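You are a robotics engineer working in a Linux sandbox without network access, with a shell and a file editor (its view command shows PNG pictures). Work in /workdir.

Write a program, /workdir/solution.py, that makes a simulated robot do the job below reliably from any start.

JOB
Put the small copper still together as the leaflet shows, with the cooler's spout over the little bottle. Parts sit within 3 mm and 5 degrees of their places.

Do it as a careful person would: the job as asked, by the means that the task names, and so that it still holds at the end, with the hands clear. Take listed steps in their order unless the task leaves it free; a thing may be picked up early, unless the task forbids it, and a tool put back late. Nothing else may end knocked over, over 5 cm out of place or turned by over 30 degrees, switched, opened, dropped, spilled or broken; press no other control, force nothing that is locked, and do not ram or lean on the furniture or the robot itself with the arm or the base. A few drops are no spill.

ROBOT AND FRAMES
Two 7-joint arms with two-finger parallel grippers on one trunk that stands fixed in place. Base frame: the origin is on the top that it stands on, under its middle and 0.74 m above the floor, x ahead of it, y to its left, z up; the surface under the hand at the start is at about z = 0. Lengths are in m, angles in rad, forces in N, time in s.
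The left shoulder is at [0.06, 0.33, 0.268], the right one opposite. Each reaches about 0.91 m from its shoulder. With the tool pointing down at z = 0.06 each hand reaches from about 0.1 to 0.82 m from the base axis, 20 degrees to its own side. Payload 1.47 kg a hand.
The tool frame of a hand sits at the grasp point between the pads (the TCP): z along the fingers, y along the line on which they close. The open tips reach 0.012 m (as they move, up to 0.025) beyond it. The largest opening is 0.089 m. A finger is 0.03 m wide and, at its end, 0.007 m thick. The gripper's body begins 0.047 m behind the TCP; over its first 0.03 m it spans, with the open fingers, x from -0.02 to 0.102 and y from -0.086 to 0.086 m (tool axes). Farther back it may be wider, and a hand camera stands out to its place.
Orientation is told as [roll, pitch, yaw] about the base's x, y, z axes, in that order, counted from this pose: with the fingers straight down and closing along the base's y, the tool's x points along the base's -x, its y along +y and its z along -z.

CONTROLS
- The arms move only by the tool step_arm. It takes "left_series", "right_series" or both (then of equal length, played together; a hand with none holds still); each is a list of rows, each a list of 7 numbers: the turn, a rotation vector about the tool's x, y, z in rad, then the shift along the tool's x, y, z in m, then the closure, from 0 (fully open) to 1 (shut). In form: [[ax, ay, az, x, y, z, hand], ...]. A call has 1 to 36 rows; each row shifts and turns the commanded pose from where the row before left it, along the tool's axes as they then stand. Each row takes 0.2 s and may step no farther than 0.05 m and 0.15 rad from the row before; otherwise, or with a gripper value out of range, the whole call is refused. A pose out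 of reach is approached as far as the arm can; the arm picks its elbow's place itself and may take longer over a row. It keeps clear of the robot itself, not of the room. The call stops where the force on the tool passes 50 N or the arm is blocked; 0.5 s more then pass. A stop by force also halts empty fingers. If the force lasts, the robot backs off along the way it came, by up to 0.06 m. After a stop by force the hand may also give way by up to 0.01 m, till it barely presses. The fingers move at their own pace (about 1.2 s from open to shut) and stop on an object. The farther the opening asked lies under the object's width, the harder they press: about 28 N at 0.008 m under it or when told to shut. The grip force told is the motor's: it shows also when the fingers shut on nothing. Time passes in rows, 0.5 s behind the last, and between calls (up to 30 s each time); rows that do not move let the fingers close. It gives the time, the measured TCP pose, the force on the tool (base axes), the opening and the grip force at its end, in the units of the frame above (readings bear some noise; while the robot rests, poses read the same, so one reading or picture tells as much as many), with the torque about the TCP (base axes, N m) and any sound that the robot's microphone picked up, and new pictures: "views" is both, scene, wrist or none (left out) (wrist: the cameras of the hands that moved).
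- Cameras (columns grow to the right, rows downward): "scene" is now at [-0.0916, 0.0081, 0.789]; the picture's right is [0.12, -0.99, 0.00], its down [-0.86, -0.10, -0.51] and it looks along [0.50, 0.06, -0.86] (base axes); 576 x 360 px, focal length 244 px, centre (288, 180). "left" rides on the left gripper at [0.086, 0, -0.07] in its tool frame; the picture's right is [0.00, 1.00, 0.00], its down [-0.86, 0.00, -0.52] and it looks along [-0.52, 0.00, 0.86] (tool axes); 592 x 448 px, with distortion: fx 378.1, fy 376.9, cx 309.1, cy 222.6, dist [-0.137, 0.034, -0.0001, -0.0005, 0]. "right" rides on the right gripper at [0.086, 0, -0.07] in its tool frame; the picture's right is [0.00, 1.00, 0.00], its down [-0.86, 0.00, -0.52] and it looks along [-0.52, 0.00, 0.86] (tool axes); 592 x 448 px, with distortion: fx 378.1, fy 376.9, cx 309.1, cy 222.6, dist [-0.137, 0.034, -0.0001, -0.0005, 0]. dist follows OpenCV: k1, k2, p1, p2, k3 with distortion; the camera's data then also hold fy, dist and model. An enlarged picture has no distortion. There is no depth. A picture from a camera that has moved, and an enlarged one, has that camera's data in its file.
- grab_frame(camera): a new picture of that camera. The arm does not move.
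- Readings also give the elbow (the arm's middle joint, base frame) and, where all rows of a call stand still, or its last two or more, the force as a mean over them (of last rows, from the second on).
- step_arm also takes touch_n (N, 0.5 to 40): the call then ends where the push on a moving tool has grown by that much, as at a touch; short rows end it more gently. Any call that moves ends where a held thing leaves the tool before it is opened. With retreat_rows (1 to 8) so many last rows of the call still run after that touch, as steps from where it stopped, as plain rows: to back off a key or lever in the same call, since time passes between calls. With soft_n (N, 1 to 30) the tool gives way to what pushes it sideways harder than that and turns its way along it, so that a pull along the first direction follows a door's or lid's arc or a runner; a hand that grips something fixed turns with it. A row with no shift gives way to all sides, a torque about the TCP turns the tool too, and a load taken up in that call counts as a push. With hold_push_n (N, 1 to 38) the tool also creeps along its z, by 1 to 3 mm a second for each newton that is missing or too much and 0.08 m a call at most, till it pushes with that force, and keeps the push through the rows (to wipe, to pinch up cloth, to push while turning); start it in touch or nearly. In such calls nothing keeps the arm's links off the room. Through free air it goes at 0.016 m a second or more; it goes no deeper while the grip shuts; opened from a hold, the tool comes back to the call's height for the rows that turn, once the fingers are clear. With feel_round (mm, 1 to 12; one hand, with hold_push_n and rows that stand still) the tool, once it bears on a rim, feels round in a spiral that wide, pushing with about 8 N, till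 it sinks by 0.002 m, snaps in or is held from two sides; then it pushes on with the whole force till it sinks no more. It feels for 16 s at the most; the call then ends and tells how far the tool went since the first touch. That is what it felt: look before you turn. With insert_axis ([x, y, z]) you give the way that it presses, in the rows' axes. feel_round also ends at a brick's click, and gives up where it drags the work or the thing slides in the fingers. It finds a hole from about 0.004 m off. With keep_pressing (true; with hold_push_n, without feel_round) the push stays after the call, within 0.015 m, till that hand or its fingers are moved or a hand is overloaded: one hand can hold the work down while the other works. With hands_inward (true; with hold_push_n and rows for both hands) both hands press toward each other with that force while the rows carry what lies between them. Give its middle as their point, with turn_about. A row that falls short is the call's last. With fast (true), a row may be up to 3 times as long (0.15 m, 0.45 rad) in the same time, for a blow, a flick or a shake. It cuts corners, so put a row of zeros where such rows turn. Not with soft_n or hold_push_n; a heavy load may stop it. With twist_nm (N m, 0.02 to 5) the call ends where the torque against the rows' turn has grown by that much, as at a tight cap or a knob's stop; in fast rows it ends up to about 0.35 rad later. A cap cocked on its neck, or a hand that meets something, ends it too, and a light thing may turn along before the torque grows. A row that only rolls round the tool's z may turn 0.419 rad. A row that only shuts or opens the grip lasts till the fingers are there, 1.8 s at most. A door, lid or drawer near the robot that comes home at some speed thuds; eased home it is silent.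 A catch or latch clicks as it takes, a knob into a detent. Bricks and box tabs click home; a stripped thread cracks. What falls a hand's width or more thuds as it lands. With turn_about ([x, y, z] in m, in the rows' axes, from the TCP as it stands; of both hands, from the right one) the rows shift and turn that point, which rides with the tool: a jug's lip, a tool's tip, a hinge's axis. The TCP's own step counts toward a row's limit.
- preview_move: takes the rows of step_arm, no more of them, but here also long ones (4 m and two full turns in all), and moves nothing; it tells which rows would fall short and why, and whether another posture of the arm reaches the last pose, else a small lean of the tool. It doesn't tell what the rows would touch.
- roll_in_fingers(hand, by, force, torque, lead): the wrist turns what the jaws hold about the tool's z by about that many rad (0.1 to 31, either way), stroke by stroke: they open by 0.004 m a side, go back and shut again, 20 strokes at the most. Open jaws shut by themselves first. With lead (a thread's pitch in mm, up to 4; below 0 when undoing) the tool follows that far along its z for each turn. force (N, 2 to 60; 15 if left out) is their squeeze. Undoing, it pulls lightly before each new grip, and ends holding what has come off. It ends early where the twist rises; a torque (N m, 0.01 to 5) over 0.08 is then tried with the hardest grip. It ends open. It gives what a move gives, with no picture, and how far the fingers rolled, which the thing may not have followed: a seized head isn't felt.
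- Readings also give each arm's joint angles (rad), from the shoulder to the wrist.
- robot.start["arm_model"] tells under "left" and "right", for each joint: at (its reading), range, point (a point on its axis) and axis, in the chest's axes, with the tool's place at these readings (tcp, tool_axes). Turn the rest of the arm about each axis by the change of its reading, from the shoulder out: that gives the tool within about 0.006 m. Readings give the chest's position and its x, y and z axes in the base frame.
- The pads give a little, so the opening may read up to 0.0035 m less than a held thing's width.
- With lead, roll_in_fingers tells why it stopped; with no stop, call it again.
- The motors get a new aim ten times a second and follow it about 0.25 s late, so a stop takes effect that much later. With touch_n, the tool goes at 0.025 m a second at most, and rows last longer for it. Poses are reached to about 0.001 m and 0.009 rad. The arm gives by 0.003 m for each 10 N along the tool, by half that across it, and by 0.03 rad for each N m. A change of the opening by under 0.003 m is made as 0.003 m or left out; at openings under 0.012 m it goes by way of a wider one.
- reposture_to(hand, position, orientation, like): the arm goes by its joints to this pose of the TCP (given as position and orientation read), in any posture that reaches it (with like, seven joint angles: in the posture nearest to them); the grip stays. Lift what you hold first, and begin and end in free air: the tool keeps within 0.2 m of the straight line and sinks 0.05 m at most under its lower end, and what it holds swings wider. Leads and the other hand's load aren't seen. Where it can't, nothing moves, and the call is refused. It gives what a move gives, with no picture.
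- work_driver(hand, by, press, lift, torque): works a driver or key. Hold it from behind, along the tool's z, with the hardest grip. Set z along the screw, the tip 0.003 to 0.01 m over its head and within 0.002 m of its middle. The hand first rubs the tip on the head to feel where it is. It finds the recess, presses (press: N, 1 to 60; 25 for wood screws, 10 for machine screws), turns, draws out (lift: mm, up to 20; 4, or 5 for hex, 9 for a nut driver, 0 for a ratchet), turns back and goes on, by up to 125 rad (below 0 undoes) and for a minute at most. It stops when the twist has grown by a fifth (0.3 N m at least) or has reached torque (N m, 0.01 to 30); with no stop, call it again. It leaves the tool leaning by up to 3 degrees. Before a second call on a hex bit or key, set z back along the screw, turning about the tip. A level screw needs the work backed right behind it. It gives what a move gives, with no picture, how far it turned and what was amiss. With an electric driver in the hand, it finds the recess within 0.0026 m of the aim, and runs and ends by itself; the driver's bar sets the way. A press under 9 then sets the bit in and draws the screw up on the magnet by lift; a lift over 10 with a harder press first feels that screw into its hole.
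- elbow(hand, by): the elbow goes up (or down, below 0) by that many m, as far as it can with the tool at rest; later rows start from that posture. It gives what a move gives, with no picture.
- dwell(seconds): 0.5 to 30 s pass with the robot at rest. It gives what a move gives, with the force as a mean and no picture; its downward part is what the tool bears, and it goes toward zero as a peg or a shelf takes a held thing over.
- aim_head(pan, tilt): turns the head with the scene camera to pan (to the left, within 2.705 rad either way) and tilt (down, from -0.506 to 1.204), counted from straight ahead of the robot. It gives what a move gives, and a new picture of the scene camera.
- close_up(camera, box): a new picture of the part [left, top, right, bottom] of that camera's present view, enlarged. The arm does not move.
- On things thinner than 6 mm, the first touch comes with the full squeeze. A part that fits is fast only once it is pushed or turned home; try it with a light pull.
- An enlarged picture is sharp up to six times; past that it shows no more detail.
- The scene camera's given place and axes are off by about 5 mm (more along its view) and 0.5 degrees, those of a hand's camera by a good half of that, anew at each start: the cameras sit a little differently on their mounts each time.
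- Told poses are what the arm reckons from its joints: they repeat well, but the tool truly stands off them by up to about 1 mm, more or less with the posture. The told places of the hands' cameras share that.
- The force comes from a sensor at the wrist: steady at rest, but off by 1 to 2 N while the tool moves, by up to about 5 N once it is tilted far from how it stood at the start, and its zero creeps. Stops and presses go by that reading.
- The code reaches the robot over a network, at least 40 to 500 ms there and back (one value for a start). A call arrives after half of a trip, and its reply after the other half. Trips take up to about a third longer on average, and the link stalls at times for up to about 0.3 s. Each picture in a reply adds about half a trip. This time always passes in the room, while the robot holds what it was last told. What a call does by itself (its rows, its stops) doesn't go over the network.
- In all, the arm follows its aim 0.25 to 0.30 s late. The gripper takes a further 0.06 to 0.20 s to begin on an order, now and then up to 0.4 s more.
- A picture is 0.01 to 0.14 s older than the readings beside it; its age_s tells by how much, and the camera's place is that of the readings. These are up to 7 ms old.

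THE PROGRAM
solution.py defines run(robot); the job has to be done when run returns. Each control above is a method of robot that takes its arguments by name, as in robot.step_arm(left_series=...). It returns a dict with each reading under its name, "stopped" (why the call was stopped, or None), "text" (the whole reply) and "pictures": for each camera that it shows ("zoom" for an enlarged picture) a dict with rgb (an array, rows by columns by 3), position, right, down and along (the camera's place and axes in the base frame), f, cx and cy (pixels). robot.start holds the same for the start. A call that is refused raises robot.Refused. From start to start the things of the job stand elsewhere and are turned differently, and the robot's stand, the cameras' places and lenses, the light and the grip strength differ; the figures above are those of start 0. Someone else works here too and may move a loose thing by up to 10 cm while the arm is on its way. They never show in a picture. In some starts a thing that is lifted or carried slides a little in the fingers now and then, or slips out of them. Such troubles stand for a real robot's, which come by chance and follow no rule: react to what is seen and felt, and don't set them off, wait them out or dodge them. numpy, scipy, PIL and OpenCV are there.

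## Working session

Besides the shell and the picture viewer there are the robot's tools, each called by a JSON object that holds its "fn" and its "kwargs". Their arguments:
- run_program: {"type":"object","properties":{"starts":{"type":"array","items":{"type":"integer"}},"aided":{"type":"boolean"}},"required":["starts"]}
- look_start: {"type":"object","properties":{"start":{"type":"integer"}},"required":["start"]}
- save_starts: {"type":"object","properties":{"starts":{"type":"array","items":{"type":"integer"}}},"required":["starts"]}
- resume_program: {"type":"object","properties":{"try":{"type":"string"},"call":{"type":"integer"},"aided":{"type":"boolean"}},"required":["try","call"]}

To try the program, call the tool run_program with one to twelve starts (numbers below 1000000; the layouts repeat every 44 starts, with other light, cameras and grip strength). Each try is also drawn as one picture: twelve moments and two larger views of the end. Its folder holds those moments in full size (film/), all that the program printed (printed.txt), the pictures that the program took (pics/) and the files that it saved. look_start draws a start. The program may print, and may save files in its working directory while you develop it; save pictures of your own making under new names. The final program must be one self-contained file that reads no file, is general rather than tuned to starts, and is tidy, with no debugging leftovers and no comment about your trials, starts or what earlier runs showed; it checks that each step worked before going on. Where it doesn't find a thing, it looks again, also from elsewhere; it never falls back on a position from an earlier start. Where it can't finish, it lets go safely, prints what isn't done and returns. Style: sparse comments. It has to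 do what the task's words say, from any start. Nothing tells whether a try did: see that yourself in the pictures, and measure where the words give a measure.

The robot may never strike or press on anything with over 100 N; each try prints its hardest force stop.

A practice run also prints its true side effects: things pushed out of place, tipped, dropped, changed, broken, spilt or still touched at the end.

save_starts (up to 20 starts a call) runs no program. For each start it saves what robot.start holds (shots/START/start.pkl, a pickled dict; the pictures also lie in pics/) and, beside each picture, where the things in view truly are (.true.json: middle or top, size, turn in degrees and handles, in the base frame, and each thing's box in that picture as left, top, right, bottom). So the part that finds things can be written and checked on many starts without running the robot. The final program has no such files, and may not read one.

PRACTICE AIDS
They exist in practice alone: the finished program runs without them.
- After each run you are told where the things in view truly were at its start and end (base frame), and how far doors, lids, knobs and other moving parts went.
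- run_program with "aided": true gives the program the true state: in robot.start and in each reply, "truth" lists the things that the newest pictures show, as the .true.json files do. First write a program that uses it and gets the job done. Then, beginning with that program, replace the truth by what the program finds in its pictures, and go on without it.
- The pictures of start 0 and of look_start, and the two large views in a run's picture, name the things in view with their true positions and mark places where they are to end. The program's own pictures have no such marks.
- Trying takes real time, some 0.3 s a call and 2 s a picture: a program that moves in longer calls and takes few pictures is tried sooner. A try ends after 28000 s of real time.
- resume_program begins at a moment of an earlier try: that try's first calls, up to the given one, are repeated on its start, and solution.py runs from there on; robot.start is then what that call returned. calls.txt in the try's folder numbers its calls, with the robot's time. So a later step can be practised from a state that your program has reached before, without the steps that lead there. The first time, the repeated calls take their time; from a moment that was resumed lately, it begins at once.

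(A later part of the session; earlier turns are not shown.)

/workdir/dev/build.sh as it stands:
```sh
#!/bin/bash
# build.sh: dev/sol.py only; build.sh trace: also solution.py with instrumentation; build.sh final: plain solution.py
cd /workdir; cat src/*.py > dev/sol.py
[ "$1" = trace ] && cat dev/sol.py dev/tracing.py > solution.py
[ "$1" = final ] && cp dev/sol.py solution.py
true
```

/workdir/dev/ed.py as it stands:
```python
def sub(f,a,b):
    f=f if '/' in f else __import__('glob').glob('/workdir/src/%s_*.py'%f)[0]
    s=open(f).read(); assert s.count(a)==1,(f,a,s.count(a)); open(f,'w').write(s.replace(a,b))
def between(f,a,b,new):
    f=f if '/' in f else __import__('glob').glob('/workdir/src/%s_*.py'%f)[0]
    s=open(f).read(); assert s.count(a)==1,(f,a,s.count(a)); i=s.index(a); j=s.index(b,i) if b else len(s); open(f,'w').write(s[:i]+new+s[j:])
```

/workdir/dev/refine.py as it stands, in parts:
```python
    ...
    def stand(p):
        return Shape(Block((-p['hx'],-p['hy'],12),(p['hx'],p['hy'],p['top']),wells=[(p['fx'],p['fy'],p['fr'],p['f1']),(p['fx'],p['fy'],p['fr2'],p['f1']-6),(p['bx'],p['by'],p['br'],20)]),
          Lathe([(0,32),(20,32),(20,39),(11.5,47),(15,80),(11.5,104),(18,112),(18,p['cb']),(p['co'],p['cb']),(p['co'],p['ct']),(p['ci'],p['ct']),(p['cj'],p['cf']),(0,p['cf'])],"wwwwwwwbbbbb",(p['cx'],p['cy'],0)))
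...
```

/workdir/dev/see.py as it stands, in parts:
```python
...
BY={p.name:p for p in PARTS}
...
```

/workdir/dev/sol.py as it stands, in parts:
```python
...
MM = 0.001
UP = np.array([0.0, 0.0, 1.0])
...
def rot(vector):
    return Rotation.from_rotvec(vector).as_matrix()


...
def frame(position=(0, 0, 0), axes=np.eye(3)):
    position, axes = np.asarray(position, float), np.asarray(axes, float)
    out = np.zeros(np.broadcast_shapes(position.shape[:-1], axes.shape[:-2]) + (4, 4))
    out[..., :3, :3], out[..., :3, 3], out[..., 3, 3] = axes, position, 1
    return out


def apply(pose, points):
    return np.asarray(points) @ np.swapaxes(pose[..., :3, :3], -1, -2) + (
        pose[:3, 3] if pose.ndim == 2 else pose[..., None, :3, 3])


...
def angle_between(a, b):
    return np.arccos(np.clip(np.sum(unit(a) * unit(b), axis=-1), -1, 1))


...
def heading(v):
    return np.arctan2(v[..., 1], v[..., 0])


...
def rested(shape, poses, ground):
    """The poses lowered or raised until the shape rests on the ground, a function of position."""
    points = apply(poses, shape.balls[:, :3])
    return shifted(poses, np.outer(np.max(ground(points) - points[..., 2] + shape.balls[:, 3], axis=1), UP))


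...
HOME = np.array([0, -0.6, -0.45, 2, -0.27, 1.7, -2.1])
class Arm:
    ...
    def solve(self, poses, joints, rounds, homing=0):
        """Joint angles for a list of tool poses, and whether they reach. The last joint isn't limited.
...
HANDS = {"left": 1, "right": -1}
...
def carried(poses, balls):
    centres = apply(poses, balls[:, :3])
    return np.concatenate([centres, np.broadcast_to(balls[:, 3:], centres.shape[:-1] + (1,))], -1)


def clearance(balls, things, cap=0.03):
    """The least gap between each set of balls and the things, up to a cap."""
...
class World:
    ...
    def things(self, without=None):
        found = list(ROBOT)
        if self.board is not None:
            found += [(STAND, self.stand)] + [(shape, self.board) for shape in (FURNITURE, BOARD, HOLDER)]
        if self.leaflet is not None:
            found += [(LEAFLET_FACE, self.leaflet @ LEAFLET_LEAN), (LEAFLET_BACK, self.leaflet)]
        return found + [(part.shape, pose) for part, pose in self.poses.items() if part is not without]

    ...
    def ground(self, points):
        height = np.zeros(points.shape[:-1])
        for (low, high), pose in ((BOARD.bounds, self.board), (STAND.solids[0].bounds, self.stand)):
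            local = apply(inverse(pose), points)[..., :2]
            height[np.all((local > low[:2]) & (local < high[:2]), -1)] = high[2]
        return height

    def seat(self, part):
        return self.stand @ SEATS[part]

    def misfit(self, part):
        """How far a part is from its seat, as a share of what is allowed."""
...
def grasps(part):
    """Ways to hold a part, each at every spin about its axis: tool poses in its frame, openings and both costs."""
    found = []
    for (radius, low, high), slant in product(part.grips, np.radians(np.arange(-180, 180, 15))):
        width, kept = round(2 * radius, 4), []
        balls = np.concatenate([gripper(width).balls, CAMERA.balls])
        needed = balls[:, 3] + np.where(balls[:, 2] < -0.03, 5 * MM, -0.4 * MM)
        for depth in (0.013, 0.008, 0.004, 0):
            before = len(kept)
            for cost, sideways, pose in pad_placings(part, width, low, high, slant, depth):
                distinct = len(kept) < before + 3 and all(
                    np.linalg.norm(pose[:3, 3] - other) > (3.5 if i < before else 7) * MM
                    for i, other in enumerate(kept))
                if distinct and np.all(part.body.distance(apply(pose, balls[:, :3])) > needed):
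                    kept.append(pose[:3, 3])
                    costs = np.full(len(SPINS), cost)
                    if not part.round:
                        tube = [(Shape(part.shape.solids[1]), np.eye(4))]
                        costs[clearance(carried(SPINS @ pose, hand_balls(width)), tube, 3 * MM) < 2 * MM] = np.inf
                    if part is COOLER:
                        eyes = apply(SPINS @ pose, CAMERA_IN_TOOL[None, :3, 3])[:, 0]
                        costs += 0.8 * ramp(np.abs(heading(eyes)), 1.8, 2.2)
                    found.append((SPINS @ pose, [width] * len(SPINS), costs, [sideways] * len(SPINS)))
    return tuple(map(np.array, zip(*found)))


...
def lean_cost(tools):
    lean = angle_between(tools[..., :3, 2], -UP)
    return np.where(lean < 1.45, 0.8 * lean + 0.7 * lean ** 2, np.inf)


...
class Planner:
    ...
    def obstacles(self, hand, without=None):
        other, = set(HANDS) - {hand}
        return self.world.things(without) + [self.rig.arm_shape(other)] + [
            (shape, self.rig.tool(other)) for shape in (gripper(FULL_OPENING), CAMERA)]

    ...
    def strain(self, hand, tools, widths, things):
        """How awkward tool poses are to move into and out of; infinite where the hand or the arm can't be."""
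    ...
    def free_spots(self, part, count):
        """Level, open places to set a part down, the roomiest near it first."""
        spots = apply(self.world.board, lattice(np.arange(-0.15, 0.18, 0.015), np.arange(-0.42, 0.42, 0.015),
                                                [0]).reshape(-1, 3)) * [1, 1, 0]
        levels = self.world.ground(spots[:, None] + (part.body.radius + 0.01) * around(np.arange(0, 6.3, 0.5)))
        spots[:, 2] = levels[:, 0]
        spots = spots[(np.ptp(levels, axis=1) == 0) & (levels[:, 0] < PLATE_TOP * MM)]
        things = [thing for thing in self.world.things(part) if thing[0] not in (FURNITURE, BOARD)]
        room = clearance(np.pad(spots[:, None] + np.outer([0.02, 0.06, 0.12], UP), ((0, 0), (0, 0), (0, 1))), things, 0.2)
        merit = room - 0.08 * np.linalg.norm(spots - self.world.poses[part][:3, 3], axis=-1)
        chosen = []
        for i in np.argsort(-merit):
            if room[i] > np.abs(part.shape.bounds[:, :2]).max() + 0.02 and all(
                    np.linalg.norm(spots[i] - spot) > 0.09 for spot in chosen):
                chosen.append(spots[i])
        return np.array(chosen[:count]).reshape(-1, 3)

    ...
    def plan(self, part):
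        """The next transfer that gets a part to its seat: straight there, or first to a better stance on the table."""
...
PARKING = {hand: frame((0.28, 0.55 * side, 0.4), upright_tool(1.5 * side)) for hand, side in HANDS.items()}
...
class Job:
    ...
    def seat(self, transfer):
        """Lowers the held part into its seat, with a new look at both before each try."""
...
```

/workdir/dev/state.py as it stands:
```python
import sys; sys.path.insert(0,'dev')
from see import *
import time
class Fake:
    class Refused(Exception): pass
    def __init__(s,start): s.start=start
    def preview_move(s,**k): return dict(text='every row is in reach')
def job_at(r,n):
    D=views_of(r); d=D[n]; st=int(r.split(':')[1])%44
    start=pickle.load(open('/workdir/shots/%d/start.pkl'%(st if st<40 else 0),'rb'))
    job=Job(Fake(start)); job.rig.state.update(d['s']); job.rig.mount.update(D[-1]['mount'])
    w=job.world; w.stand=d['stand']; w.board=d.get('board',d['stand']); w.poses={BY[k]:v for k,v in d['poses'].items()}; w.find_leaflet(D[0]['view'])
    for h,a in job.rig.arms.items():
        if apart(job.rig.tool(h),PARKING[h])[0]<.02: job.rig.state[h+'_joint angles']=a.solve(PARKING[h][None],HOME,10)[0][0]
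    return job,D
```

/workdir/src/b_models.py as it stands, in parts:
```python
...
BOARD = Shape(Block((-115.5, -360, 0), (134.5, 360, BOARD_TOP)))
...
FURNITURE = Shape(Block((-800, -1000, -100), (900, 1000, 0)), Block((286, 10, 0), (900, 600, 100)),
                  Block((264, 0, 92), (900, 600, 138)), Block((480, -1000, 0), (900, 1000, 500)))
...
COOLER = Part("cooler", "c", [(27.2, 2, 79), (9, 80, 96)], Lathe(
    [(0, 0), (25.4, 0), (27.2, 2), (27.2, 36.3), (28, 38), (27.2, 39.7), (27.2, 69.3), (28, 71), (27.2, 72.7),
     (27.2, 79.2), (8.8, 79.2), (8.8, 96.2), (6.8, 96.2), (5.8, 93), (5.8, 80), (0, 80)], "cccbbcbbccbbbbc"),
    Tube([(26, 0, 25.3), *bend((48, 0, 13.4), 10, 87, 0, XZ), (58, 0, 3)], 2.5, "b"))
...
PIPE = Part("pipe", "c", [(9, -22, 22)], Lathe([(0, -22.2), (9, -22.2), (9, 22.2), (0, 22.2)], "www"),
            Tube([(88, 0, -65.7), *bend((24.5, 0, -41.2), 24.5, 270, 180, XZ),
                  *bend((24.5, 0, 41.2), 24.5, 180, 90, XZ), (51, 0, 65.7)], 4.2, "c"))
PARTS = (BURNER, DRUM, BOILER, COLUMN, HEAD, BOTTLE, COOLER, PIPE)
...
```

```bash
cd /workdir; cat > /tmp/q.py <<'E'
import sys; sys.path.insert(0,'dev')
from state import *
def _t(T): return '(%.0f %.0f %.0f) lean %.0f to %.0f cam %.0f'%(*T[:3,3]*1e3,np.degrees(angle_between(T[:3,2],-UP)),np.degrees(heading(-T[:3,2])),np.degrees(heading(T[:3,0])))
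for r,n in (('018:10',100),('018:18',53),('018:1',72),('018:2',61)):
  job,D=job_at(r,n); P=job.planner; w=job.world
  for p in PARTS: w.poses[p]=w.seat(p)
  for h in HANDS: job.rig.state[h+'_position']=PARKING[h][:3,3]; job.rig.state[h+'_joint angles']=job.rig.arms[h].solve(PARKING[h][None],HOME,10)[0][0]; job.rig.state[h+'_orientation']=[0,0,1.5*HANDS[h]]
  print(r,w.stand[:3,3]*1e3)
  held,widths,costs,side=grasps(PIPE); seen=set()
  for g,c,wd in zip(held,costs,widths):
    sl=round(np.degrees(np.arctan2(-g[0][0,2],-g[0][2,2])))
    if sl in seen or not 25<sl<155: continue
    seen.add(sl); out=[]
    for k in (6,18,5,19):
        T=w.seat(PIPE)@g[k]
        out.append('%s %s'%('%4.0f'%np.degrees(heading(-T[:3,2])) if k in (6,18) else '',' '.join('%4.1f'%P.strain(h,T[None],wd[:1],P.obstacles(h,PIPE))[0] for h in HANDS)))
    print('%4d'%sl,*out,sep=' | ')
  seen=set()
  for g,c,wd in zip(held,costs,widths):
    sl=round(np.degrees(np.arctan2(-g[0][0,2],-g[0][2,2])))
    if sl in seen or not -155<sl<-25: continue
    seen.add(sl); out=[]
    for k in (6,18,5,19):
        T=w.seat(PIPE)@g[k]
        out.append('%s %s'%('%4.0f'%np.degrees(heading(-T[:3,2])) if k in (6,18) else '',' '.join('%4.1f'%P.strain(h,T[None],wd[:1],P.obstacles(h,PIPE))[0] for h in HANDS)))
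    print('%4d'%sl,*out,sep=' | ')
E
python3 /tmp/q.py
```

```text
018:10 [354.2  15.7   0.1]
  30 |  128  inf  inf |   68  inf  inf |   inf  inf |   inf  inf
  45 |  143  inf  inf |   53  1.1  inf |   inf  inf |   inf  inf
  60 |  158  2.1  inf |   38  1.7  inf |   2.4  inf |   2.4  inf
  75 |  173  inf  inf |   23  2.6  inf |   inf  inf |   inf  inf
  90 | -172  inf  inf |    8  inf  inf |   inf  inf |   inf  inf
 105 | -157  inf  2.2 |   -7  inf  inf |   inf  inf |   inf  inf
 120 | -142  inf  2.5 |  -22  inf  inf |   1.4  inf |   inf  inf
 135 | -127  inf  inf |  -37  inf  inf |   inf  inf |   inf  inf
 150 | -112  2.3  2.5 |  -52  inf  inf |   2.8  2.4 |   inf  inf
-150 |  -52  inf  inf | -112  2.1  1.3 |   inf  0.8 |   1.3  1.4
-135 |  -37  inf  inf | -127  inf  inf |   inf  1.7 |   0.9  1.4
-120 |  -22  inf  inf | -142  inf  2.4 |   inf  2.7 |   inf  1.2
-105 |   -7  inf  inf | -157  inf  1.2 |   inf  inf |   inf  0.8
 -90 |    8  inf  inf | -172  inf  inf |   inf  inf |   1.1  0.5
 -75 |   23  1.0  inf |  173  inf  inf |   1.0  inf |   0.9  0.4
 -60 |   38  0.6  inf |  158  inf  inf |   0.6  inf |   2.8  0.6
 -45 |   53  0.2  inf |  143  inf  inf |   0.2  inf |   inf  1.4
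 -30 |   68  inf  inf |  128  inf  inf |   0.0  inf |   inf  2.1
018:18 [304.4 165.3  -0. ]
  30 |  128  inf  inf |   68  inf  inf |   inf  inf |   inf  inf
  45 |  143  inf  inf |   53  0.7  inf |   inf  inf |   inf  inf
  60 |  158  inf  inf |   38  1.0  inf |   inf  inf |   1.8  inf
  75 |  173  inf  inf |   23  1.4  inf |   inf  inf |   2.6  inf
  90 | -172  2.1  inf |    8  1.7  inf |   2.3  inf |   inf  inf
 105 | -157  inf  inf |   -7  inf  inf |   inf  inf |   inf  inf
 120 | -142  inf  inf |  -22  inf  inf |   inf  inf |   inf  inf
 135 | -127  1.1  1.3 |  -37  inf  inf |   1.1  inf |   inf  inf
 150 | -112  0.1  1.1 |  -52  inf  inf |   0.8  inf |   inf  inf
-150 |  -52  inf  inf | -112  inf  1.5 |   1.5  0.9 |   inf  inf
-135 |  -37  inf  inf | -127  inf  0.8 |   1.9  2.1 |   inf  0.6
-120 |  -22  inf  inf | -142  inf  inf |   1.8  inf |   inf  0.4
-105 |   -7  inf  inf | -157  inf  inf |   1.2  inf |   1.4  1.3
 -90 |    8  1.0  inf | -172  2.7  inf |   0.8  inf |   1.7  inf
 -75 |   23  0.6  inf |  173  inf  inf |   0.5  inf |   inf  inf
 -60 |   38  0.3  inf |  158  inf  inf |   0.3  inf |   inf  inf
 -45 |   53  0.1  inf |  143  inf  inf |   0.1  inf |   inf  inf
 -30 |   68  inf  inf |  128  inf  inf |   0.0  inf |   inf  inf
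018:1 [355.  -35.2  -0. ]
  30 |  128  inf  inf |   68  inf  inf |   inf  inf |   inf  inf
  45 |  143  1.4  inf |   53  1.2  inf |   inf  inf |   inf  inf
  60 |  158  1.4  inf |   38  1.9  inf |   1.7  inf |   2.5  inf
  75 |  173  inf  inf |   23  inf  inf |   inf  inf |   inf  inf
  90 | -172  inf  2.4 |    8  inf  inf |   inf  2.3 |   inf  inf
 105 | -157  inf  inf |   -7  inf  inf |   inf  inf |   inf  inf
 120 | -142  inf  inf |  -22  inf  inf |   inf  inf |   inf  inf
 135 | -127  inf  inf |  -37  inf  inf |   inf  inf |   inf  inf
 150 | -112  inf  inf |  -52  inf  1.1 |   inf  2.6 |   inf  inf
-150 |  -52  inf  1.9 | -112  inf  2.5 |   inf  0.6 |   inf  inf
-135 |  -37  inf  inf | -127  inf  inf |   inf  1.4 |   2.1  1.3
-120 |  -22  inf  inf | -142  inf  inf |   inf  2.4 |   1.5  2.1
-105 |   -7  inf  inf | -157  inf  inf |   inf  inf |   inf  2.2
 -90 |    8  inf  inf | -172  inf  1.9 |   inf  inf |   inf  0.6
 -75 |   23  1.1  inf |  173  inf  inf |   1.1  inf |   0.7  0.5
 -60 |   38  0.6  inf |  158  1.8  inf |   0.6  inf |   1.1  0.4
 -45 |   53  0.3  inf |  143  1.6  0.7 |   0.2  inf |   1.5  0.6
 -30 |   68  inf  inf |  128  inf  inf |   0.0  inf |   2.5  0.9
018:2 [305.4  14.7  -0. ]
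  30 |  128  inf  inf |   68  inf  inf |   inf  inf |   inf  inf
  45 |  143  inf  inf |   53  0.8  inf |   inf  inf |   inf  inf
  60 |  158  2.2  inf |   38  1.2  inf |   2.4  inf |   1.8  inf
  75 |  173  inf  inf |   23  1.9  inf |   inf  inf |   3.0  inf
  90 | -172  inf  inf |    8  2.8  inf |   inf  inf |   inf  inf
 105 | -157  inf  2.8 |   -7  inf  inf |   inf  inf |   inf  inf
 120 | -142  inf  inf |  -22  inf  inf |   inf  inf |   inf  inf
 135 | -127  inf  inf |  -37  inf  inf |   inf  inf |   inf  inf
 150 | -112  inf  inf |  -52  inf  inf |   inf  inf |   inf  inf
-150 |  -52  inf  inf | -112  inf  inf |   inf  0.6 |   2.1  1.7
-135 |  -37  inf  inf | -127  inf  inf |   inf  1.2 |   inf  2.2
-120 |  -22  inf  inf | -142  inf  inf |   inf  2.0 |   inf  2.7
-105 |   -7  inf  inf | -157  inf  1.5 |   inf  3.1 |   inf  0.9
 -90 |    8  1.2  inf | -172  inf  inf |   1.1  inf |   inf  inf
 -75 |   23  0.7  inf |  173  inf  inf |   0.7  inf |   inf  inf
 -60 |   38  0.3  inf |  158  inf  inf |   0.3  inf |   2.7  inf
 -45 |   53  0.1  inf |  143  inf  inf |   0.1  inf |   inf  inf
 -30 |   68  inf  inf |  128  inf  inf |   0.0  inf |   inf  inf
```

```bash
cd /workdir; python3 - <<'E'
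import sys; sys.path.insert(0,'dev')
from ed import *
sub('h','np.where(lean < 1.45,','np.where(lean < 1.65,')
E
bash dev/build.sh; cat > dev/plan5.py <<'E'
# random drops of a part with the earlier ones seated: can it be brought to its seat?
import sys; sys.path.insert(0,'dev')
from state import *
def _t(T): return '(%.0f %.0f %.0f) l%.0f'%(*T[:3,3]*1e3,np.degrees(angle_between(T[:3,2],-UP)))
part=BY[sys.argv[1]]; R=np.random.default_rng(int(sys.argv[3]) if len(sys.argv)>3 else 0)
RUNS=(('018:10',11),('018:18',11),('018:1',11),('018:2',11),('018:11',11))
for k in range(int(sys.argv[2])):
    r,n=RUNS[k%5]; job,D=job_at(r,n); P=job.planner; w=job.world
    for p in PARTS[:PARTS.index(part)]: w.poses[p]=w.seat(p)
    for h in HANDS: job.rig.state[h+'_position']=PARKING[h][:3,3]; job.rig.state[h+'_joint angles']=job.rig.arms[h].solve(PARKING[h][None],HOME,10)[0][0]; job.rig.state[h+'_orientation']=[0,0,1.5*HANDS[h]]
    while True:
        spot=apply(w.stand,[R.uniform(-.2,.2),R.uniform(-.3,.3),0])
        if part is PIPE: axes=rot(R.uniform(0,7)*UP)@rot([0,np.pi/2,0])@rot(R.choice([-1.52,1.52])*UP)
        else: axes=rot(R.uniform(0,7)*UP)@rot([0,float(sys.argv[4]) if len(sys.argv)>4 else np.pi/2,0])@rot(R.uniform(0,7)*UP*(part is not COOLER)+1.57*UP)
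        pose=rested(part.shape,(frame(spot,axes)@frame(-part.shape.middle))[None],w.ground)[0]
        b=carried(pose,part.shape.balls)
        if np.ptp(w.ground(b[:,:3]))==0 and clearance(b,[t for t in w.things(part) if t[0] not in (FURNITURE,BOARD)])>0.002: break
    w.poses[part]=pose; t0=time.time(); out=[]
    for i in range(4):
        pl=P.plan(part)
        if not pl: out.append('NONE'); break
        tr=pl[0]; out.append('%s%s c%.1f %s>%s'%(tr.hand[0],'' if tr.part is part else ' '+tr.part.name,tr.cost,_t(w.poses[tr.part]@tr.grasp),_t(tr.goal@tr.grasp))); w.poses[tr.part]=tr.goal
        if w.misfit(part)<1: out.append('OK'); break
    print(k,r,(spot[:2]*1e3).round(),'to %.0f'%np.degrees(heading(pose[:3,2])),'%.0fs'%(time.time()-t0),*out,sep=' | ',flush=True)
E
(python3 dev/plan5.py pipe 10 0 > /tmp/p0.txt & python3 dev/plan5.py pipe 10 1 > /tmp/p1.txt; wait); cat /tmp/p0.txt /tmp/p1.txt
```

```text
0 | 018:10 | [155. 230.] | to 13 | 27s | NONE
1 | 018:18 | [128.  67.] | to 60 | 10s | l c8.3 (155 33 30) l3>(299 142 290) l90 | OK
2 | 018:1 | [407. 221.] | to 177 | 23s | l c7.2 (404 181 42) l3>(441 367 40) l3 | l c5.1 (446 362 39) l19>(387 -32 296) l76 | OK
3 | 018:2 | [356. 290.] | to 148 | 21s | l c7.6 (377 325 42) l3>(402 454 42) l3 | l c5.0 (403 466 39) l31>(301 13 300) l61 | OK
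4 | 018:11 | [317. 311.] | to 17 | 26s | l c8.3 (305 350 42) l3>(348 482 40) l3 | l c4.8 (355 478 39) l19>(387 68 295) l76 | OK
5 | 018:10 | [ 300. -237.] | to -98 | 27s | l c9.2 (340 -243 42) l3>(484 325 41) l3 | l c5.7 (489 319 40) l19>(386 19 296) l76 | OK
6 | 018:18 | [262. 411.] | to -135 | 2s | l c7.6 (291 383 42) l3>(338 163 290) l90 | OK
7 | 018:1 | [158. 129.] | to 32 | 3s | r c7.0 (179 94 30) l3>(347 -43 290) l90 | OK
8 | 018:2 | [134.  15.] | to -62 | 23s | NONE
9 | 018:11 | [344. 313.] | to -53 | 25s | l c7.3 (312 288 42) l3>(350 464 42) l3 | l c3.8 (359 463 36) l27>(354 58 299) l60 | OK
0 | 018:10 | [359. 286.] | to 58 | 25s | l c6.3 (393 264 42) l3>(439 430 42) l3 | l c4.1 (443 431 37) l12>(351 8 295) l75 | OK
1 | 018:18 | [273. -71.] | to -106 | 3s | l c6.2 (312 -82 42) l3>(338 163 290) l90 | OK
2 | 018:1 | [186. -42.] | to 85 | 20s | l c8.0 (145 -39 30) l3>(365 367 40) l3 | l c5.1 (370 361 39) l19>(387 -32 296) l76 | OK
3 | 018:2 | [ 266. -108.] | to -20 | 27s | l c7.8 (252 -146 42) l3>(359 406 42) l3 | l c5.0 (367 403 36) l27>(304 8 299) l60 | OK
4 | 018:11 | [545. 140.] | to -82 | 25s | NONE
5 | 018:10 | [396. 232.] | to -66 | 20s | l c7.2 (433 249 42) l3>(481 405 39) l3 | l c4.9 (479 412 38) l19>(386 19 296) l76 | OK
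6 | 018:18 | [123. -30.] | to 77 | 21s | NONE
7 | 018:1 | [164. 161.] | to 25 | 27s | r c10.7 (147 197 30) l3>(293 317 42) l3 | l c6.4 (296 324 40) l19>(387 -32 296) l76 | OK
8 | 018:2 | [ 292. -230.] | to -107 | 22s | l c8.1 (253 -218 42) l3>(356 439 42) l3 | l c5.0 (363 449 39) l31>(301 13 300) l61 | OK
9 | 018:11 | [ 165. -196.] | to 27 | 23s | l c7.5 (147 -160 30) l3>(331 488 40) l3 | l c4.8 (338 486 39) l19>(387 68 295) l76 | OK
```

```bash
cd /workdir; python3 - <<'E'
import sys; sys.path.insert(0,'dev')
from ed import *
sub('h','(part.body.radius + 0.01) * around','(part.shape.radius + 0.01) * around')
sub('h','''        room = clearance(np.pad(spots[:, None] + np.outer([0.02, 0.06, 0.12], UP), ((0, 0), (0, 0), (0, 1))), things, 0.2)
''','''        posts = np.pad(spots[:, None] + np.outer([0.02, 0.06, 0.12], UP), ((0, 0), (0, 0), (0, 1)))
        room = clearance(posts, things, 0.2)
''')
E
bash dev/build.sh trace; (python3 dev/plan5.py pipe 10 0 > /tmp/p0.txt & python3 dev/plan5.py pipe 10 1 > /tmp/p1.txt; wait); cat /tmp/p0.txt /tmp/p1.txt
```

```text
0 | 018:10 | [155. 230.] | to 13 | 12s | NONE
1 | 018:18 | [128.  67.] | to 60 | 10s | l c8.3 (155 33 30) l3>(299 142 290) l90 | OK
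2 | 018:1 | [407. 221.] | to 177 | 11s | NONE
3 | 018:2 | [356. 290.] | to 148 | 8s | NONE
4 | 018:11 | [317. 311.] | to 17 | 9s | NONE
5 | 018:10 | [ 300. -237.] | to -98 | 8s | NONE
6 | 018:18 | [262. 411.] | to -135 | 2s | l c7.6 (291 383 42) l3>(338 163 290) l90 | OK
7 | 018:1 | [158. 129.] | to 32 | 3s | r c7.0 (179 94 30) l3>(347 -43 290) l90 | OK
8 | 018:2 | [134.  15.] | to -62 | 7s | NONE
9 | 018:11 | [344. 313.] | to -53 | 8s | NONE
0 | 018:10 | [359. 286.] | to 58 | 13s | NONE
1 | 018:18 | [273. -71.] | to -106 | 3s | l c6.2 (312 -82 42) l3>(338 163 290) l90 | OK
2 | 018:1 | [186. -42.] | to 85 | 10s | NONE
3 | 018:2 | [ 266. -108.] | to -20 | 12s | NONE
4 | 018:11 | [545. 140.] | to -82 | 14s | NONE
5 | 018:10 | [396. 232.] | to -66 | 8s | NONE
6 | 018:18 | [123. -30.] | to 77 | 8s | NONE
7 | 018:1 | [164. 161.] | to 25 | 7s | NONE
8 | 018:2 | [ 292. -230.] | to -107 | 8s | NONE
9 | 018:11 | [ 165. -196.] | to 27 | 7s | NONE
```

```bash
cd /workdir; python3 - <<'E'
import sys; sys.path.insert(0,'dev')
from ed import *
sub('h','for depth in (0.013, 0.008, 0.004, 0):','for depth in (0.013, 0.008, 0.004, *((0.002, -0.001) if part is PIPE else [0])):')
sub('h','> (3.5 if i < before else 7) * MM','> (1.9 if i < before else 7) * MM')
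E
bash dev/build.sh trace; (python3 dev/plan5.py pipe 10 0 > /tmp/p0.txt & python3 dev/plan5.py pipe 10 1 > /tmp/p1.txt; wait); cat /tmp/p0.txt /tmp/p1.txt
```

```text
0 | 018:10 | [155. 230.] | to 13 | 4s | r c8.7 (171 192 31) l15>(345 14 290) l90 | OK
1 | 018:18 | [128.  67.] | to 60 | 9s | l c8.3 (155 33 30) l3>(299 142 290) l90 | OK
2 | 018:1 | [407. 221.] | to 177 | 2s | l c7.3 (402 181 43) l15>(390 -35 290) l90 | OK
3 | 018:2 | [356. 290.] | to 148 | 14s | l c12.0 (377 325 42) l3>(370 248 42) l3 | l c8.4 (371 251 43) l30>(296 10 290) l90 | OK
4 | 018:11 | [317. 311.] | to 17 | 2s | l c6.9 (307 350 43) l15>(390 65 290) l90 | OK
5 | 018:10 | [ 300. -237.] | to -98 | 17s | l c10.7 (340 -243 42) l3>(379 265 42) l3 | l c6.9 (379 263 43) l15>(389 15 290) l90 | OK
6 | 018:18 | [262. 411.] | to -135 | 2s | l c7.6 (291 383 42) l3>(338 163 290) l90 | OK
7 | 018:1 | [158. 129.] | to 32 | 3s | r c7.0 (179 94 30) l3>(347 -43 290) l90 | OK
8 | 018:2 | [134.  15.] | to -62 | 2s | l c8.5 (100 -7 31) l30>(296 10 290) l90 | OK
9 | 018:11 | [344. 313.] | to -53 | 2s | l c8.3 (308 293 43) l15>(347 51 290) l90 | OK
0 | 018:10 | [359. 286.] | to 58 | 4s | l c8.5 (395 267 43) l30>(345 11 290) l90 | OK
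1 | 018:18 | [273. -71.] | to -106 | 3s | l c6.2 (312 -82 42) l3>(338 163 290) l90 | OK
2 | 018:1 | [186. -42.] | to 85 | 2s | l c7.7 (146 -37 31) l15>(390 -35 290) l90 | OK
3 | 018:2 | [ 266. -108.] | to -20 | 3s | r c8.1 (250 -145 43) l15>(297 5 290) l90 | OK
4 | 018:11 | [545. 140.] | to -82 | 13s | NONE
5 | 018:10 | [396. 232.] | to -66 | 3s | l c6.8 (434 247 43) l15>(389 15 290) l90 | OK
6 | 018:18 | [123. -30.] | to 77 | 10s | NONE
7 | 018:1 | [164. 161.] | to 25 | 2s | l c9.4 (149 199 31) l30>(390 -34 290) l90 | OK
8 | 018:2 | [ 292. -230.] | to -107 | 3s | r c9.4 (254 -217 43) l15>(297 5 290) l90 | OK
9 | 018:11 | [ 165. -196.] | to 27 | 2s | l c6.7 (148 -159 31) l15>(390 65 290) l90 | OK
```

{"fn": "run_program", "kwargs": {"starts": [1,10,3,6,12,21,24,39], "aided": true}}

```text
start 1: the program ran to its end; ended at 675 s after 298 calls; force stops 0; side effects: none; picture: runs/020_start1/film.png
truly, at the start (base frame, m): spirit burner middle [0.267, 0.168, 0.034], turned 146.0 degrees; fire drum middle [0.27, 0.266, 0.04], turned -84.0 degrees; copper boiler middle [0.477, 0.077, 0.054], turned 91.0 degrees; brass lavender column middle [0.48, 0.26, 0.038], turned 145.0 degrees; copper onion head middle [0.152, -0.208, 0.024], turned 64.0 degrees; little bottle middle [0.2, -0.294, 0.014], turned 88.0 degrees; copper cooler middle [0.346, -0.332, 0.06], turned 40.0 degrees; swan neck pipe middle [0.44, -0.285, 0.061], turned -90.0 degrees; still stand middle [0.355, -0.035, 0.072], turned -90.0 degrees; still board middle [0.365, -0.035, 0.032], turned -90.0 degrees; still leaflet middle [0.63, -0.307, 0.133], turned -88.0 degrees
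truly, at the end (base frame, m): fire drum middle [0.36, 0.025, 0.052], turned -81.0 degrees; copper boiler middle [0.36, 0.025, 0.112], turned 87.0 degrees; brass lavender column middle [0.361, 0.024, 0.168], turned 151.0 degrees; copper onion head middle [0.36, 0.024, 0.219], turned 159.0 degrees; little bottle middle [0.32, -0.106, 0.054], turned -90.0 degrees; copper cooler middle [0.36, -0.105, 0.17], turned -90.0 degrees; swan neck pipe middle [0.369, -0.041, 0.251], turned -83.0 degrees
truly, parts that move: fruit cabinet fifth third drawer slides from 0 (shut) to 296 (open) mm: 0 at the start, 0 to 0 on the way, 0 at the end
The still is assembled.

start 10: the program ran to its end; ended at 623 s after 286 calls; force stops 0; side effects: none; picture: runs/020_start10/film.png
truly, at the start (base frame, m): spirit burner middle [0.321, 0.303, 0.034], turned 24.0 degrees; fire drum middle [0.202, 0.265, 0.028], turned -1.0 degrees; copper boiler middle [0.454, 0.228, 0.054], turned -140.0 degrees; brass lavender column middle [0.44, 0.347, 0.038], turned -95.0 degrees; copper onion head middle [0.305, -0.155, 0.049], turned -90.0 degrees; little bottle middle [0.192, -0.29, 0.014], turned 90.0 degrees; copper cooler middle [0.313, -0.3, 0.06], turned -90.0 degrees; swan neck pipe middle [0.44, -0.235, 0.061], turned -90.0 degrees; still stand middle [0.355, 0.015, 0.072], turned -90.0 degrees; still board middle [0.365, 0.015, 0.032], turned -90.0 degrees; still leaflet middle [0.615, -0.285, 0.133], turned -90.0 degrees
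truly, at the end (base frame, m): spirit burner middle [0.359, 0.075, 0.04], turned 23.0 degrees; fire drum middle [0.36, 0.075, 0.052], turned -1.0 degrees; copper boiler middle [0.36, 0.076, 0.112], turned -140.0 degrees; brass lavender column middle [0.36, 0.075, 0.168], turned -97.0 degrees; copper onion head middle [0.36, 0.075, 0.219], turned -97.0 degrees; little bottle middle [0.319, -0.055, 0.054], turned -96.0 degrees; copper cooler middle [0.36, -0.054, 0.17], turned -91.0 degrees; swan neck pipe middle [0.37, 0.01, 0.251], turned -82.0 degrees
truly, parts that move: fruit cabinet fifth third drawer slides from 0 (shut) to 296 (open) mm: 0 at the start, 0 to 0 on the way, 0 at the end; egg timer dial turns from 0 (shut) to 300 (open) degrees: 0 at the start, 0 to 0 on the way, 0 at the end
The still is assembled.

start 3: the program ran to its end; ended at 525 s after 273 calls; force stops 0; side effects: none; picture: runs/020_start3/film.png
truly, at the start (base frame, m): spirit burner middle [0.46, 0.138, 0.034], turned -31.0 degrees; fire drum middle [0.292, 0.439, 0.036], turned 2.0 degrees; copper boiler middle [0.448, 0.256, 0.054], turned 165.0 degrees; brass lavender column middle [0.223, 0.275, 0.033], turned 3.0 degrees; copper onion head middle [0.266, -0.113, 0.049], turned 41.0 degrees; little bottle middle [0.29, -0.18, 0.042], turned -90.0 degrees; copper cooler middle [0.313, -0.25, 0.06], turned -90.0 degrees; swan neck pipe middle [0.44, -0.185, 0.061], turned -90.0 degrees; still stand middle [0.355, 0.065, 0.072], turned -90.0 degrees; still board middle [0.365, 0.065, 0.032], turned -90.0 degrees; still leaflet middle [0.624, -0.24, 0.133], turned -87.0 degrees
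truly, at the end (base frame, m): spirit burner middle [0.361, 0.125, 0.04], turned -34.0 degrees; fire drum middle [0.36, 0.124, 0.052], turned 1.0 degrees; copper boiler middle [0.361, 0.124, 0.112], turned 163.0 degrees; brass lavender column middle [0.362, 0.125, 0.168], turned -107.0 degrees; copper onion head middle [0.361, 0.125, 0.219], turned 45.0 degrees; little bottle middle [0.319, -0.005, 0.054], turned -45.0 degrees; copper cooler middle [0.36, -0.006, 0.17], turned -84.0 degrees; swan neck pipe middle [0.368, 0.06, 0.251], turned -83.0 degrees
truly, parts that move: fruit cabinet fifth third drawer slides from 0 (shut) to 296 (open) mm: 0 at the start, 0 to 0 on the way, 0 at the end
The still is assembled.

start 6: the program ran to its end; ended at 432 s after 241 calls; force stops 0; side effects: none; picture: runs/020_start6/film.png
truly, at the start (base frame, m): spirit burner middle [0.394, 0.273, 0.034], turned 105.0 degrees; fire drum middle [0.27, 0.429, 0.04], turned 40.0 degrees; copper boiler middle [0.513, 0.279, 0.048], turned -82.0 degrees; brass lavender column middle [0.242, 0.286, 0.038], turned -43.0 degrees; copper onion head middle [0.268, -0.065, 0.049], turned 97.0 degrees; little bottle middle [0.195, -0.097, 0.03], turned 112.0 degrees; copper cooler middle [0.313, -0.2, 0.06], turned -90.0 degrees; swan neck pipe middle [0.44, -0.135, 0.061], turned -90.0 degrees; still leaflet middle [0.632, -0.124, 0.133], turned -89.0 degrees; still stand middle [0.355, 0.115, 0.072], turned -90.0 degrees; still board middle [0.365, 0.115, 0.032], turned -90.0 degrees
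truly, at the end (base frame, m): spirit burner middle [0.361, 0.175, 0.04], turned 104.0 degrees; fire drum middle [0.36, 0.174, 0.052], turned 37.0 degrees; copper boiler middle [0.36, 0.174, 0.112], turned -55.0 degrees; brass lavender column middle [0.36, 0.175, 0.168], turned -41.0 degrees; copper onion head middle [0.36, 0.174, 0.219], turned 97.0 degrees; little bottle middle [0.319, 0.045, 0.054], turned 119.0 degrees; copper cooler middle [0.361, 0.044, 0.17], turned -89.0 degrees; swan neck pipe middle [0.368, 0.11, 0.251], turned -82.0 degrees
truly, parts that move: egg timer dial turns from 0 (shut) to 300 (open) degrees: 0 at the start, 0 to 0 on the way, 0 at the end; fruit cabinet fifth third drawer slides from 0 (shut) to 296 (open) mm: 0 at the start, 0 to 0 on the way, 0 at the end
The still is assembled.

start 12: the program ran to its end; ended at 689 s after 330 calls; force stops 0; side effects: none; picture: runs/020_start12/film.png
truly, at the start (base frame, m): spirit burner middle [0.265, 0.321, 0.034], turned -173.0 degrees; copper boiler middle [0.405, 0.313, 0.054], turned 69.0 degrees; brass lavender column middle [0.409, 0.447, 0.038], turned 36.0 degrees; copper onion head middle [0.28, -0.076, 0.049], turned -163.0 degrees; little bottle middle [0.17, -0.121, 0.03], turned -20.0 degrees; copper cooler middle [0.263, -0.2, 0.06], turned -90.0 degrees; swan neck pipe middle [0.39, -0.135, 0.061], turned -90.0 degrees; still leaflet middle [0.564, -0.148, 0.133], turned -90.0 degrees; still stand middle [0.305, 0.115, 0.072], turned -90.0 degrees; still board middle [0.315, 0.115, 0.032], turned -90.0 degrees
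truly, at the end (base frame, m): fire drum middle [0.31, 0.175, 0.052], turned -139.0 degrees; copper boiler middle [0.31, 0.174, 0.112], turned 78.0 degrees; brass lavender column middle [0.31, 0.174, 0.168], turned 36.0 degrees; copper onion head middle [0.311, 0.174, 0.219], turned -173.0 degrees; little bottle middle [0.269, 0.044, 0.054], turned -20.0 degrees; copper cooler middle [0.31, 0.045, 0.17], turned -90.0 degrees; swan neck pipe middle [0.319, 0.109, 0.251], turned -83.0 degrees
truly, parts that move: fruit cabinet fifth third drawer slides from 0 (shut) to 296 (open) mm: 0 at the start, 0 to 0 on the way, 0 at the end; egg timer dial turns from 0 (shut) to 300 (open) degrees: 0 at the start, 0 to 0 on the way, 0 at the end
The still is assembled.

start 21: the program ran to its end; ended at 534 s after 265 calls; force stops 0; side effects: none; picture: runs/020_start21/film.png
truly, at the start (base frame, m): spirit burner middle [0.254, 0.122, 0.034], turned -42.0 degrees; fire drum middle [0.225, 0.316, 0.036], turned -48.0 degrees; copper boiler middle [0.445, 0.229, 0.054], turned -134.0 degrees; brass lavender column middle [0.467, 0.348, 0.038], turned 155.0 degrees; copper onion head middle [0.167, -0.083, 0.028], turned 90.0 degrees; little bottle middle [0.186, -0.206, 0.014], turned 90.0 degrees; copper cooler middle [0.313, -0.3, 0.06], turned -90.0 degrees; swan neck pipe middle [0.44, -0.235, 0.061], turned -90.0 degrees; still leaflet middle [0.607, -0.256, 0.133], turned -91.0 degrees; still stand middle [0.355, 0.015, 0.072], turned -90.0 degrees; still board middle [0.365, 0.015, 0.032], turned -90.0 degrees
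truly, at the end (base frame, m): fire drum middle [0.361, 0.074, 0.052], turned 172.0 degrees; copper boiler middle [0.361, 0.073, 0.112], turned -135.0 degrees; brass lavender column middle [0.361, 0.074, 0.168], turned 154.0 degrees; copper onion head middle [0.361, 0.074, 0.219], turned 108.0 degrees; little bottle middle [0.318, -0.055, 0.054], turned -143.0 degrees; copper cooler middle [0.361, -0.055, 0.17], turned -91.0 degrees; swan neck pipe middle [0.368, 0.009, 0.251], turned -82.0 degrees
truly, parts that move: fruit cabinet fifth third drawer slides from 0 (shut) to 296 (open) mm: 0 at the start, 0 to 0 on the way, 0 at the end; egg timer dial turns from 0 (shut) to 300 (open) degrees: 0 at the start, 0 to 0 on the way, 0 at the end
The still is assembled.

start 24: the program ran to its end; ended at 612 s after 285 calls; force stops 0; side effects: none; picture: runs/020_start24/film.png
truly, at the start (base frame, m): spirit burner middle [0.207, 0.247, 0.017], turned -90.0 degrees; fire drum middle [0.306, 0.441, 0.04], turned -26.0 degrees; copper boiler middle [0.512, 0.267, 0.048], turned 58.0 degrees; brass lavender column middle [0.394, 0.406, 0.038], turned 65.0 degrees; copper onion head middle [0.305, -0.055, 0.049], turned -90.0 degrees; little bottle middle [0.29, -0.13, 0.042], turned -90.0 degrees; copper cooler middle [0.313, -0.2, 0.06], turned -90.0 degrees; swan neck pipe middle [0.44, -0.135, 0.061], turned -90.0 degrees; still leaflet middle [0.608, -0.196, 0.133], turned -89.0 degrees; still stand middle [0.355, 0.115, 0.072], turned -90.0 degrees; still board middle [0.365, 0.115, 0.032], turned -90.0 degrees
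truly, at the end (base frame, m): fire drum middle [0.36, 0.174, 0.052], turned -33.0 degrees; copper boiler middle [0.361, 0.174, 0.112], turned 96.0 degrees; brass lavender column middle [0.361, 0.174, 0.168], turned 66.0 degrees; copper onion head middle [0.361, 0.174, 0.219], turned -91.0 degrees; little bottle middle [0.318, 0.045, 0.054], turned -33.0 degrees; copper cooler middle [0.361, 0.046, 0.17], turned -90.0 degrees; swan neck pipe middle [0.369, 0.11, 0.251], turned -83.0 degrees
truly, parts that move: fruit cabinet fifth third drawer slides from 0 (shut) to 296 (open) mm: 0 at the start, 0 to 0 on the way, 0 at the end; egg timer dial turns from 0 (shut) to 300 (open) degrees: 0 at the start, 0 to 0 on the way, 0 at the end; fruit cabinet fifth second drawer slides from 0 (shut) to 296 (open) mm: 0 at the start, 0 to 0 on the way, 0 at the end
The still is assembled.

start 39: the program ran to its end; ended at 461 s after 256 calls; force stops 0; side effects: none; picture: runs/020_start39/film.png
truly, at the start (base frame, m): spirit burner middle [0.28, 0.409, 0.034], turned 156.0 degrees; copper boiler middle [0.462, 0.291, 0.048], turned -138.0 degrees; brass lavender column middle [0.497, 0.43, 0.026], turned -85.0 degrees; copper onion head middle [0.255, -0.055, 0.049], turned -90.0 degrees; little bottle middle [0.144, -0.157, 0.03], turned 147.0 degrees; copper cooler middle [0.254, -0.146, 0.06], turned -99.0 degrees; swan neck pipe middle [0.39, -0.135, 0.061], turned -90.0 degrees; still leaflet middle [0.572, -0.154, 0.133], turned -90.0 degrees; still stand middle [0.305, 0.115, 0.072], turned -90.0 degrees; still board middle [0.315, 0.115, 0.032], turned -90.0 degrees
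truly, at the end (base frame, m): spirit burner middle [0.31, 0.175, 0.04], turned 100.0 degrees; fire drum middle [0.309, 0.176, 0.052], turned -88.0 degrees; copper boiler middle [0.31, 0.175, 0.112], turned -49.0 degrees; brass lavender column middle [0.311, 0.175, 0.168], turned 148.0 degrees; copper onion head middle [0.312, 0.175, 0.219], turned -96.0 degrees; little bottle middle [0.27, 0.044, 0.054], turned 151.0 degrees; copper cooler middle [0.311, 0.045, 0.17], turned -91.0 degrees; swan neck pipe middle [0.32, 0.11, 0.251], turned -83.0 degrees
truly, parts that move: egg timer dial turns from 0 (shut) to 300 (open) degrees: 0 at the start, 0 to 0 on the way, 0 at the end; fruit cabinet fifth third drawer slides from 0 (shut) to 296 (open) mm: 0 at the start, 0 to 0 on the way, 0 at the end
The still is assembled.
```

```bash
cd /workdir; grep -E "cooler|MISFITS|INSPECT" runs/020_start3/log.txt | cut -c1-200; for s in 1 10 3 6 12 21 24 39; do echo "== $s"; grep -E "ELBOW|REPOST|TRAVEL|STOP|NOTE|STAGING|False|lost|NOT|None|MISFITS|lower (inf|[0-9][0-9])|MOVED" runs/020_start$s/log.txt | grep -v TOUCH | cut -c1-170; done
```

```text
 117  24 search ['bottle', 'drum', 'boiler', 'column', 'cooler', 'head', 'burner'] views [0, 1, 2, 3, 4, 5, 6, 7, 8]
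 189  24   found cooler (329.7 -250.1 12.0) tilt 0.0 to -2 score 0.73  |err [ 0.5 -0.4  0.1] tilt 0 yaw -90.0
 661 142 PLAN cooler 9s r w54 c1.4 pick (330 -250 73) lean 0 to -2 cam -89 place (377 -5 183) lean 0 to -180 cam -90
 674 145   refine #45 cooler sup 0.01 0.50 (327.7 -250.1 12.0) tilt 0.0 to -46 moved [-2. -0.  0.] mm [ 0.  -0.  -0.5] deg  |err [-59.5 -65.2   0.1] tilt 0 yaw -90.0
 770 166 search ['cooler'] views [46, 47, 48, 49, 50, 51, 52, 53, 54]
 786 166   found cooler (391.2 -180.9 12.0) tilt 0.0 to -22 score 0.71  |err [ 0.9 -0.2  0.1] tilt 0 yaw -90.0
 803 166 PLAN cooler 18s r w18 c1.3 pick (391 -181 116) lean 0 to -22 cam 166 place (377 -5 226) lean 0 to -180 cam 165
 814 169   refine #55 cooler sup 0.39 0.53 (390.3 -181.0 12.0) tilt 0.0 to -39 moved [-0.9 -0.1  0. ] mm [ 0.  -0.  -0.5] deg  |err [ 0.  -0.1  0.1] tilt 0 yaw -90.0
 837 176   gauge #56 cooler sup 0.62 in tool [-0.6 -0.2  3. ] mm [-0.1  0.5 -2.1] deg  |err [ 1.1 -0.2 -1.7] tilt 0 yaw -88.0
 869 184   refine #58 cooler sup 0.43 0.57 (376.2 -4.2 122.0) tilt 0.0 to -166 moved [-1.4  0.6  1.6] mm [-0.1  0.2  0.3] deg  |err [-0.1  1.8  0.1] tilt 0 yaw -84.0
 869 184 PUT cooler True misfit 0.54 [-1.2  1.2  0. ] mm [ 0.  -0.   0.2] deg
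 941 205 INSPECT
 981 212   refine #67 cooler sup 0.54 0.35 0.39 (376.5 -4.9 122.0) tilt 0.0 to -127 moved [ 0.3 -0.7  0. ] mm [ 0.  -0.   1.2] deg  |err [0.3 0.7 0.1] tilt 0 yaw -84.0
 982 212 MISFITS 0.53 0.35 0.48 0.26 0.17 0.34 0.29 0.34
== 1
 680 121   TRAVEL FAILED left (280 550 400) lean 0 to -180 cam -94 [-0.8  1.1  0.9  2.  -2.4 -1.1  0.7]
 695 122     REPOSTURE left [-1.   0.7  1.3  1.9 -2.2 -1.3  1.1]
 750 132 MISFITS 0.33 0.09 0.48 0.29 0.76 75.65 84.14 105.98
 874 151 PLAN bottle 53s l w28 c7.6 pick (217 -295 34) lean 13 to -3 cam 179 place (431 386 35) lean 13 to 87 cam -91 STAGING bottle
1257 239 MISFITS 0.33 0.09 0.51 0.42 0.53 0.42 0.24 0.34
== 10
 656 123 PLAN bottle 53s l w28 c8.0 pick (207 -286 34) lean 15 to 41 cam -179 place (418 405 35) lean 15 to -49 cam 91 STAGING bottle
 764 144 PLAN bottle 8s l w28 c4.3 pick (410 425 34) lean 31 to 103 cam 90 place (504 421 34) lean 60 to 135 cam -45 STAGING bottle
1119 230 MISFITS 0.14 0.70 0.40 0.23 0.46 0.29 0.34 0.57
== 3
 435  85     ELBOW miss 351 room 60 [ 164. -200.  515.] [ 0.7  0.4  0.6  2.  -0.4  0.5  2.2]
 597 125     ELBOW miss 37 room 60 [-73.9 149.  463. ] [-0.7 -0.8  1.7  2.1  1.   0.9 -0.3]
 762 165     ELBOW miss 22 room 60 [ -39.9 -581.   392.9] [-2.1  1.3  2.5  1.9 -0.8  2.2 -1.4]
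 982 212 MISFITS 0.53 0.35 0.48 0.26 0.17 0.34 0.29 0.34
== 6
 795 193 MISFITS 0.41 0.34 0.40 0.10 0.26 0.19 0.44 0.26
== 12
 410  71       STOP step_arm stopped in row 7 (left hand): the held thing left the tool
 410  71   TRAVEL FAILED left (310 174 183) lean 0 to -180 cam 30 [-0.3 -0.7  0.7  2.7  0.5  1.1  0.5]
 429  78 PUT boiler False misfit inf lost
 478  91     ELBOW miss 151 room 60 [  48.  -193.1  532.1] [-1.1 -0.4  1.8  1.5  0.2  1.3  0.6]
 955 203       STOP step_arm stopped in row 1 (left hand): the held thing left the tool
 975 209 PUT pipe False misfit 96.63 [  69.1 -245.6 -140.5] mm [ 2.   0.6 -5.9] deg
1028 222     ELBOW miss 151 room 60 [  46.9 -193.3  532. ] [-1.1 -0.4  1.8  1.5  0.2  1.3  0.6]
1227 255 MISFITS 0.21 0.12 0.12 0.08 0.32 0.22 0.16 0.35
== 21
 298  46     ELBOW miss 188 room 60 [ -46.2 -123.1  453.9] [-0.9 -0.8  2.   1.9  1.3  0.8  1.4]
 514 106     ELBOW miss 73 room 60 [-121.1  193.   459.9] [-0.4 -0.9  1.6  2.2  0.9  1.2  0.7]
 637 123 PLAN bottle 68s l w28 c6.4 pick (189 -206 31) lean 3 to 157 cam 1 place (520 407 31) lean 3 to -113 cam 91 STAGING bottle
 649 125     ELBOW miss 376 room 60 [157.  189.1 512. ] [ 0.8  0.5  0.6  1.9 -0.4  0.9  1.7]
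 968 209 MISFITS 0.18 0.07 0.68 0.46 0.32 0.23 0.07 0.06
== 24
 320  25 PLAN burner 108s l w35 c9.9 pick (223 247 38) lean 14 to 2 cam 179 place (521 535 37) lean 14 to 92 cam -91 STAGING burner
 402  44 PLAN burner 23s l w35 c5.0 pick (521 515 33) lean 30 to -92 cam -89 place (406 531 28) lean 60 to 135 cam -45 STAGING burner
1167 226 MISFITS 0.45 0.12 0.49 0.54 0.44 0.13 0.36 0.19
== 39
 408  80 MISFITS 0.46 0.67 67.32 115.73 97.19 79.78 76.15 105.98
 871 204 MISFITS 0.46 0.67 0.26 0.30 0.53 0.52 0.21 0.08
```

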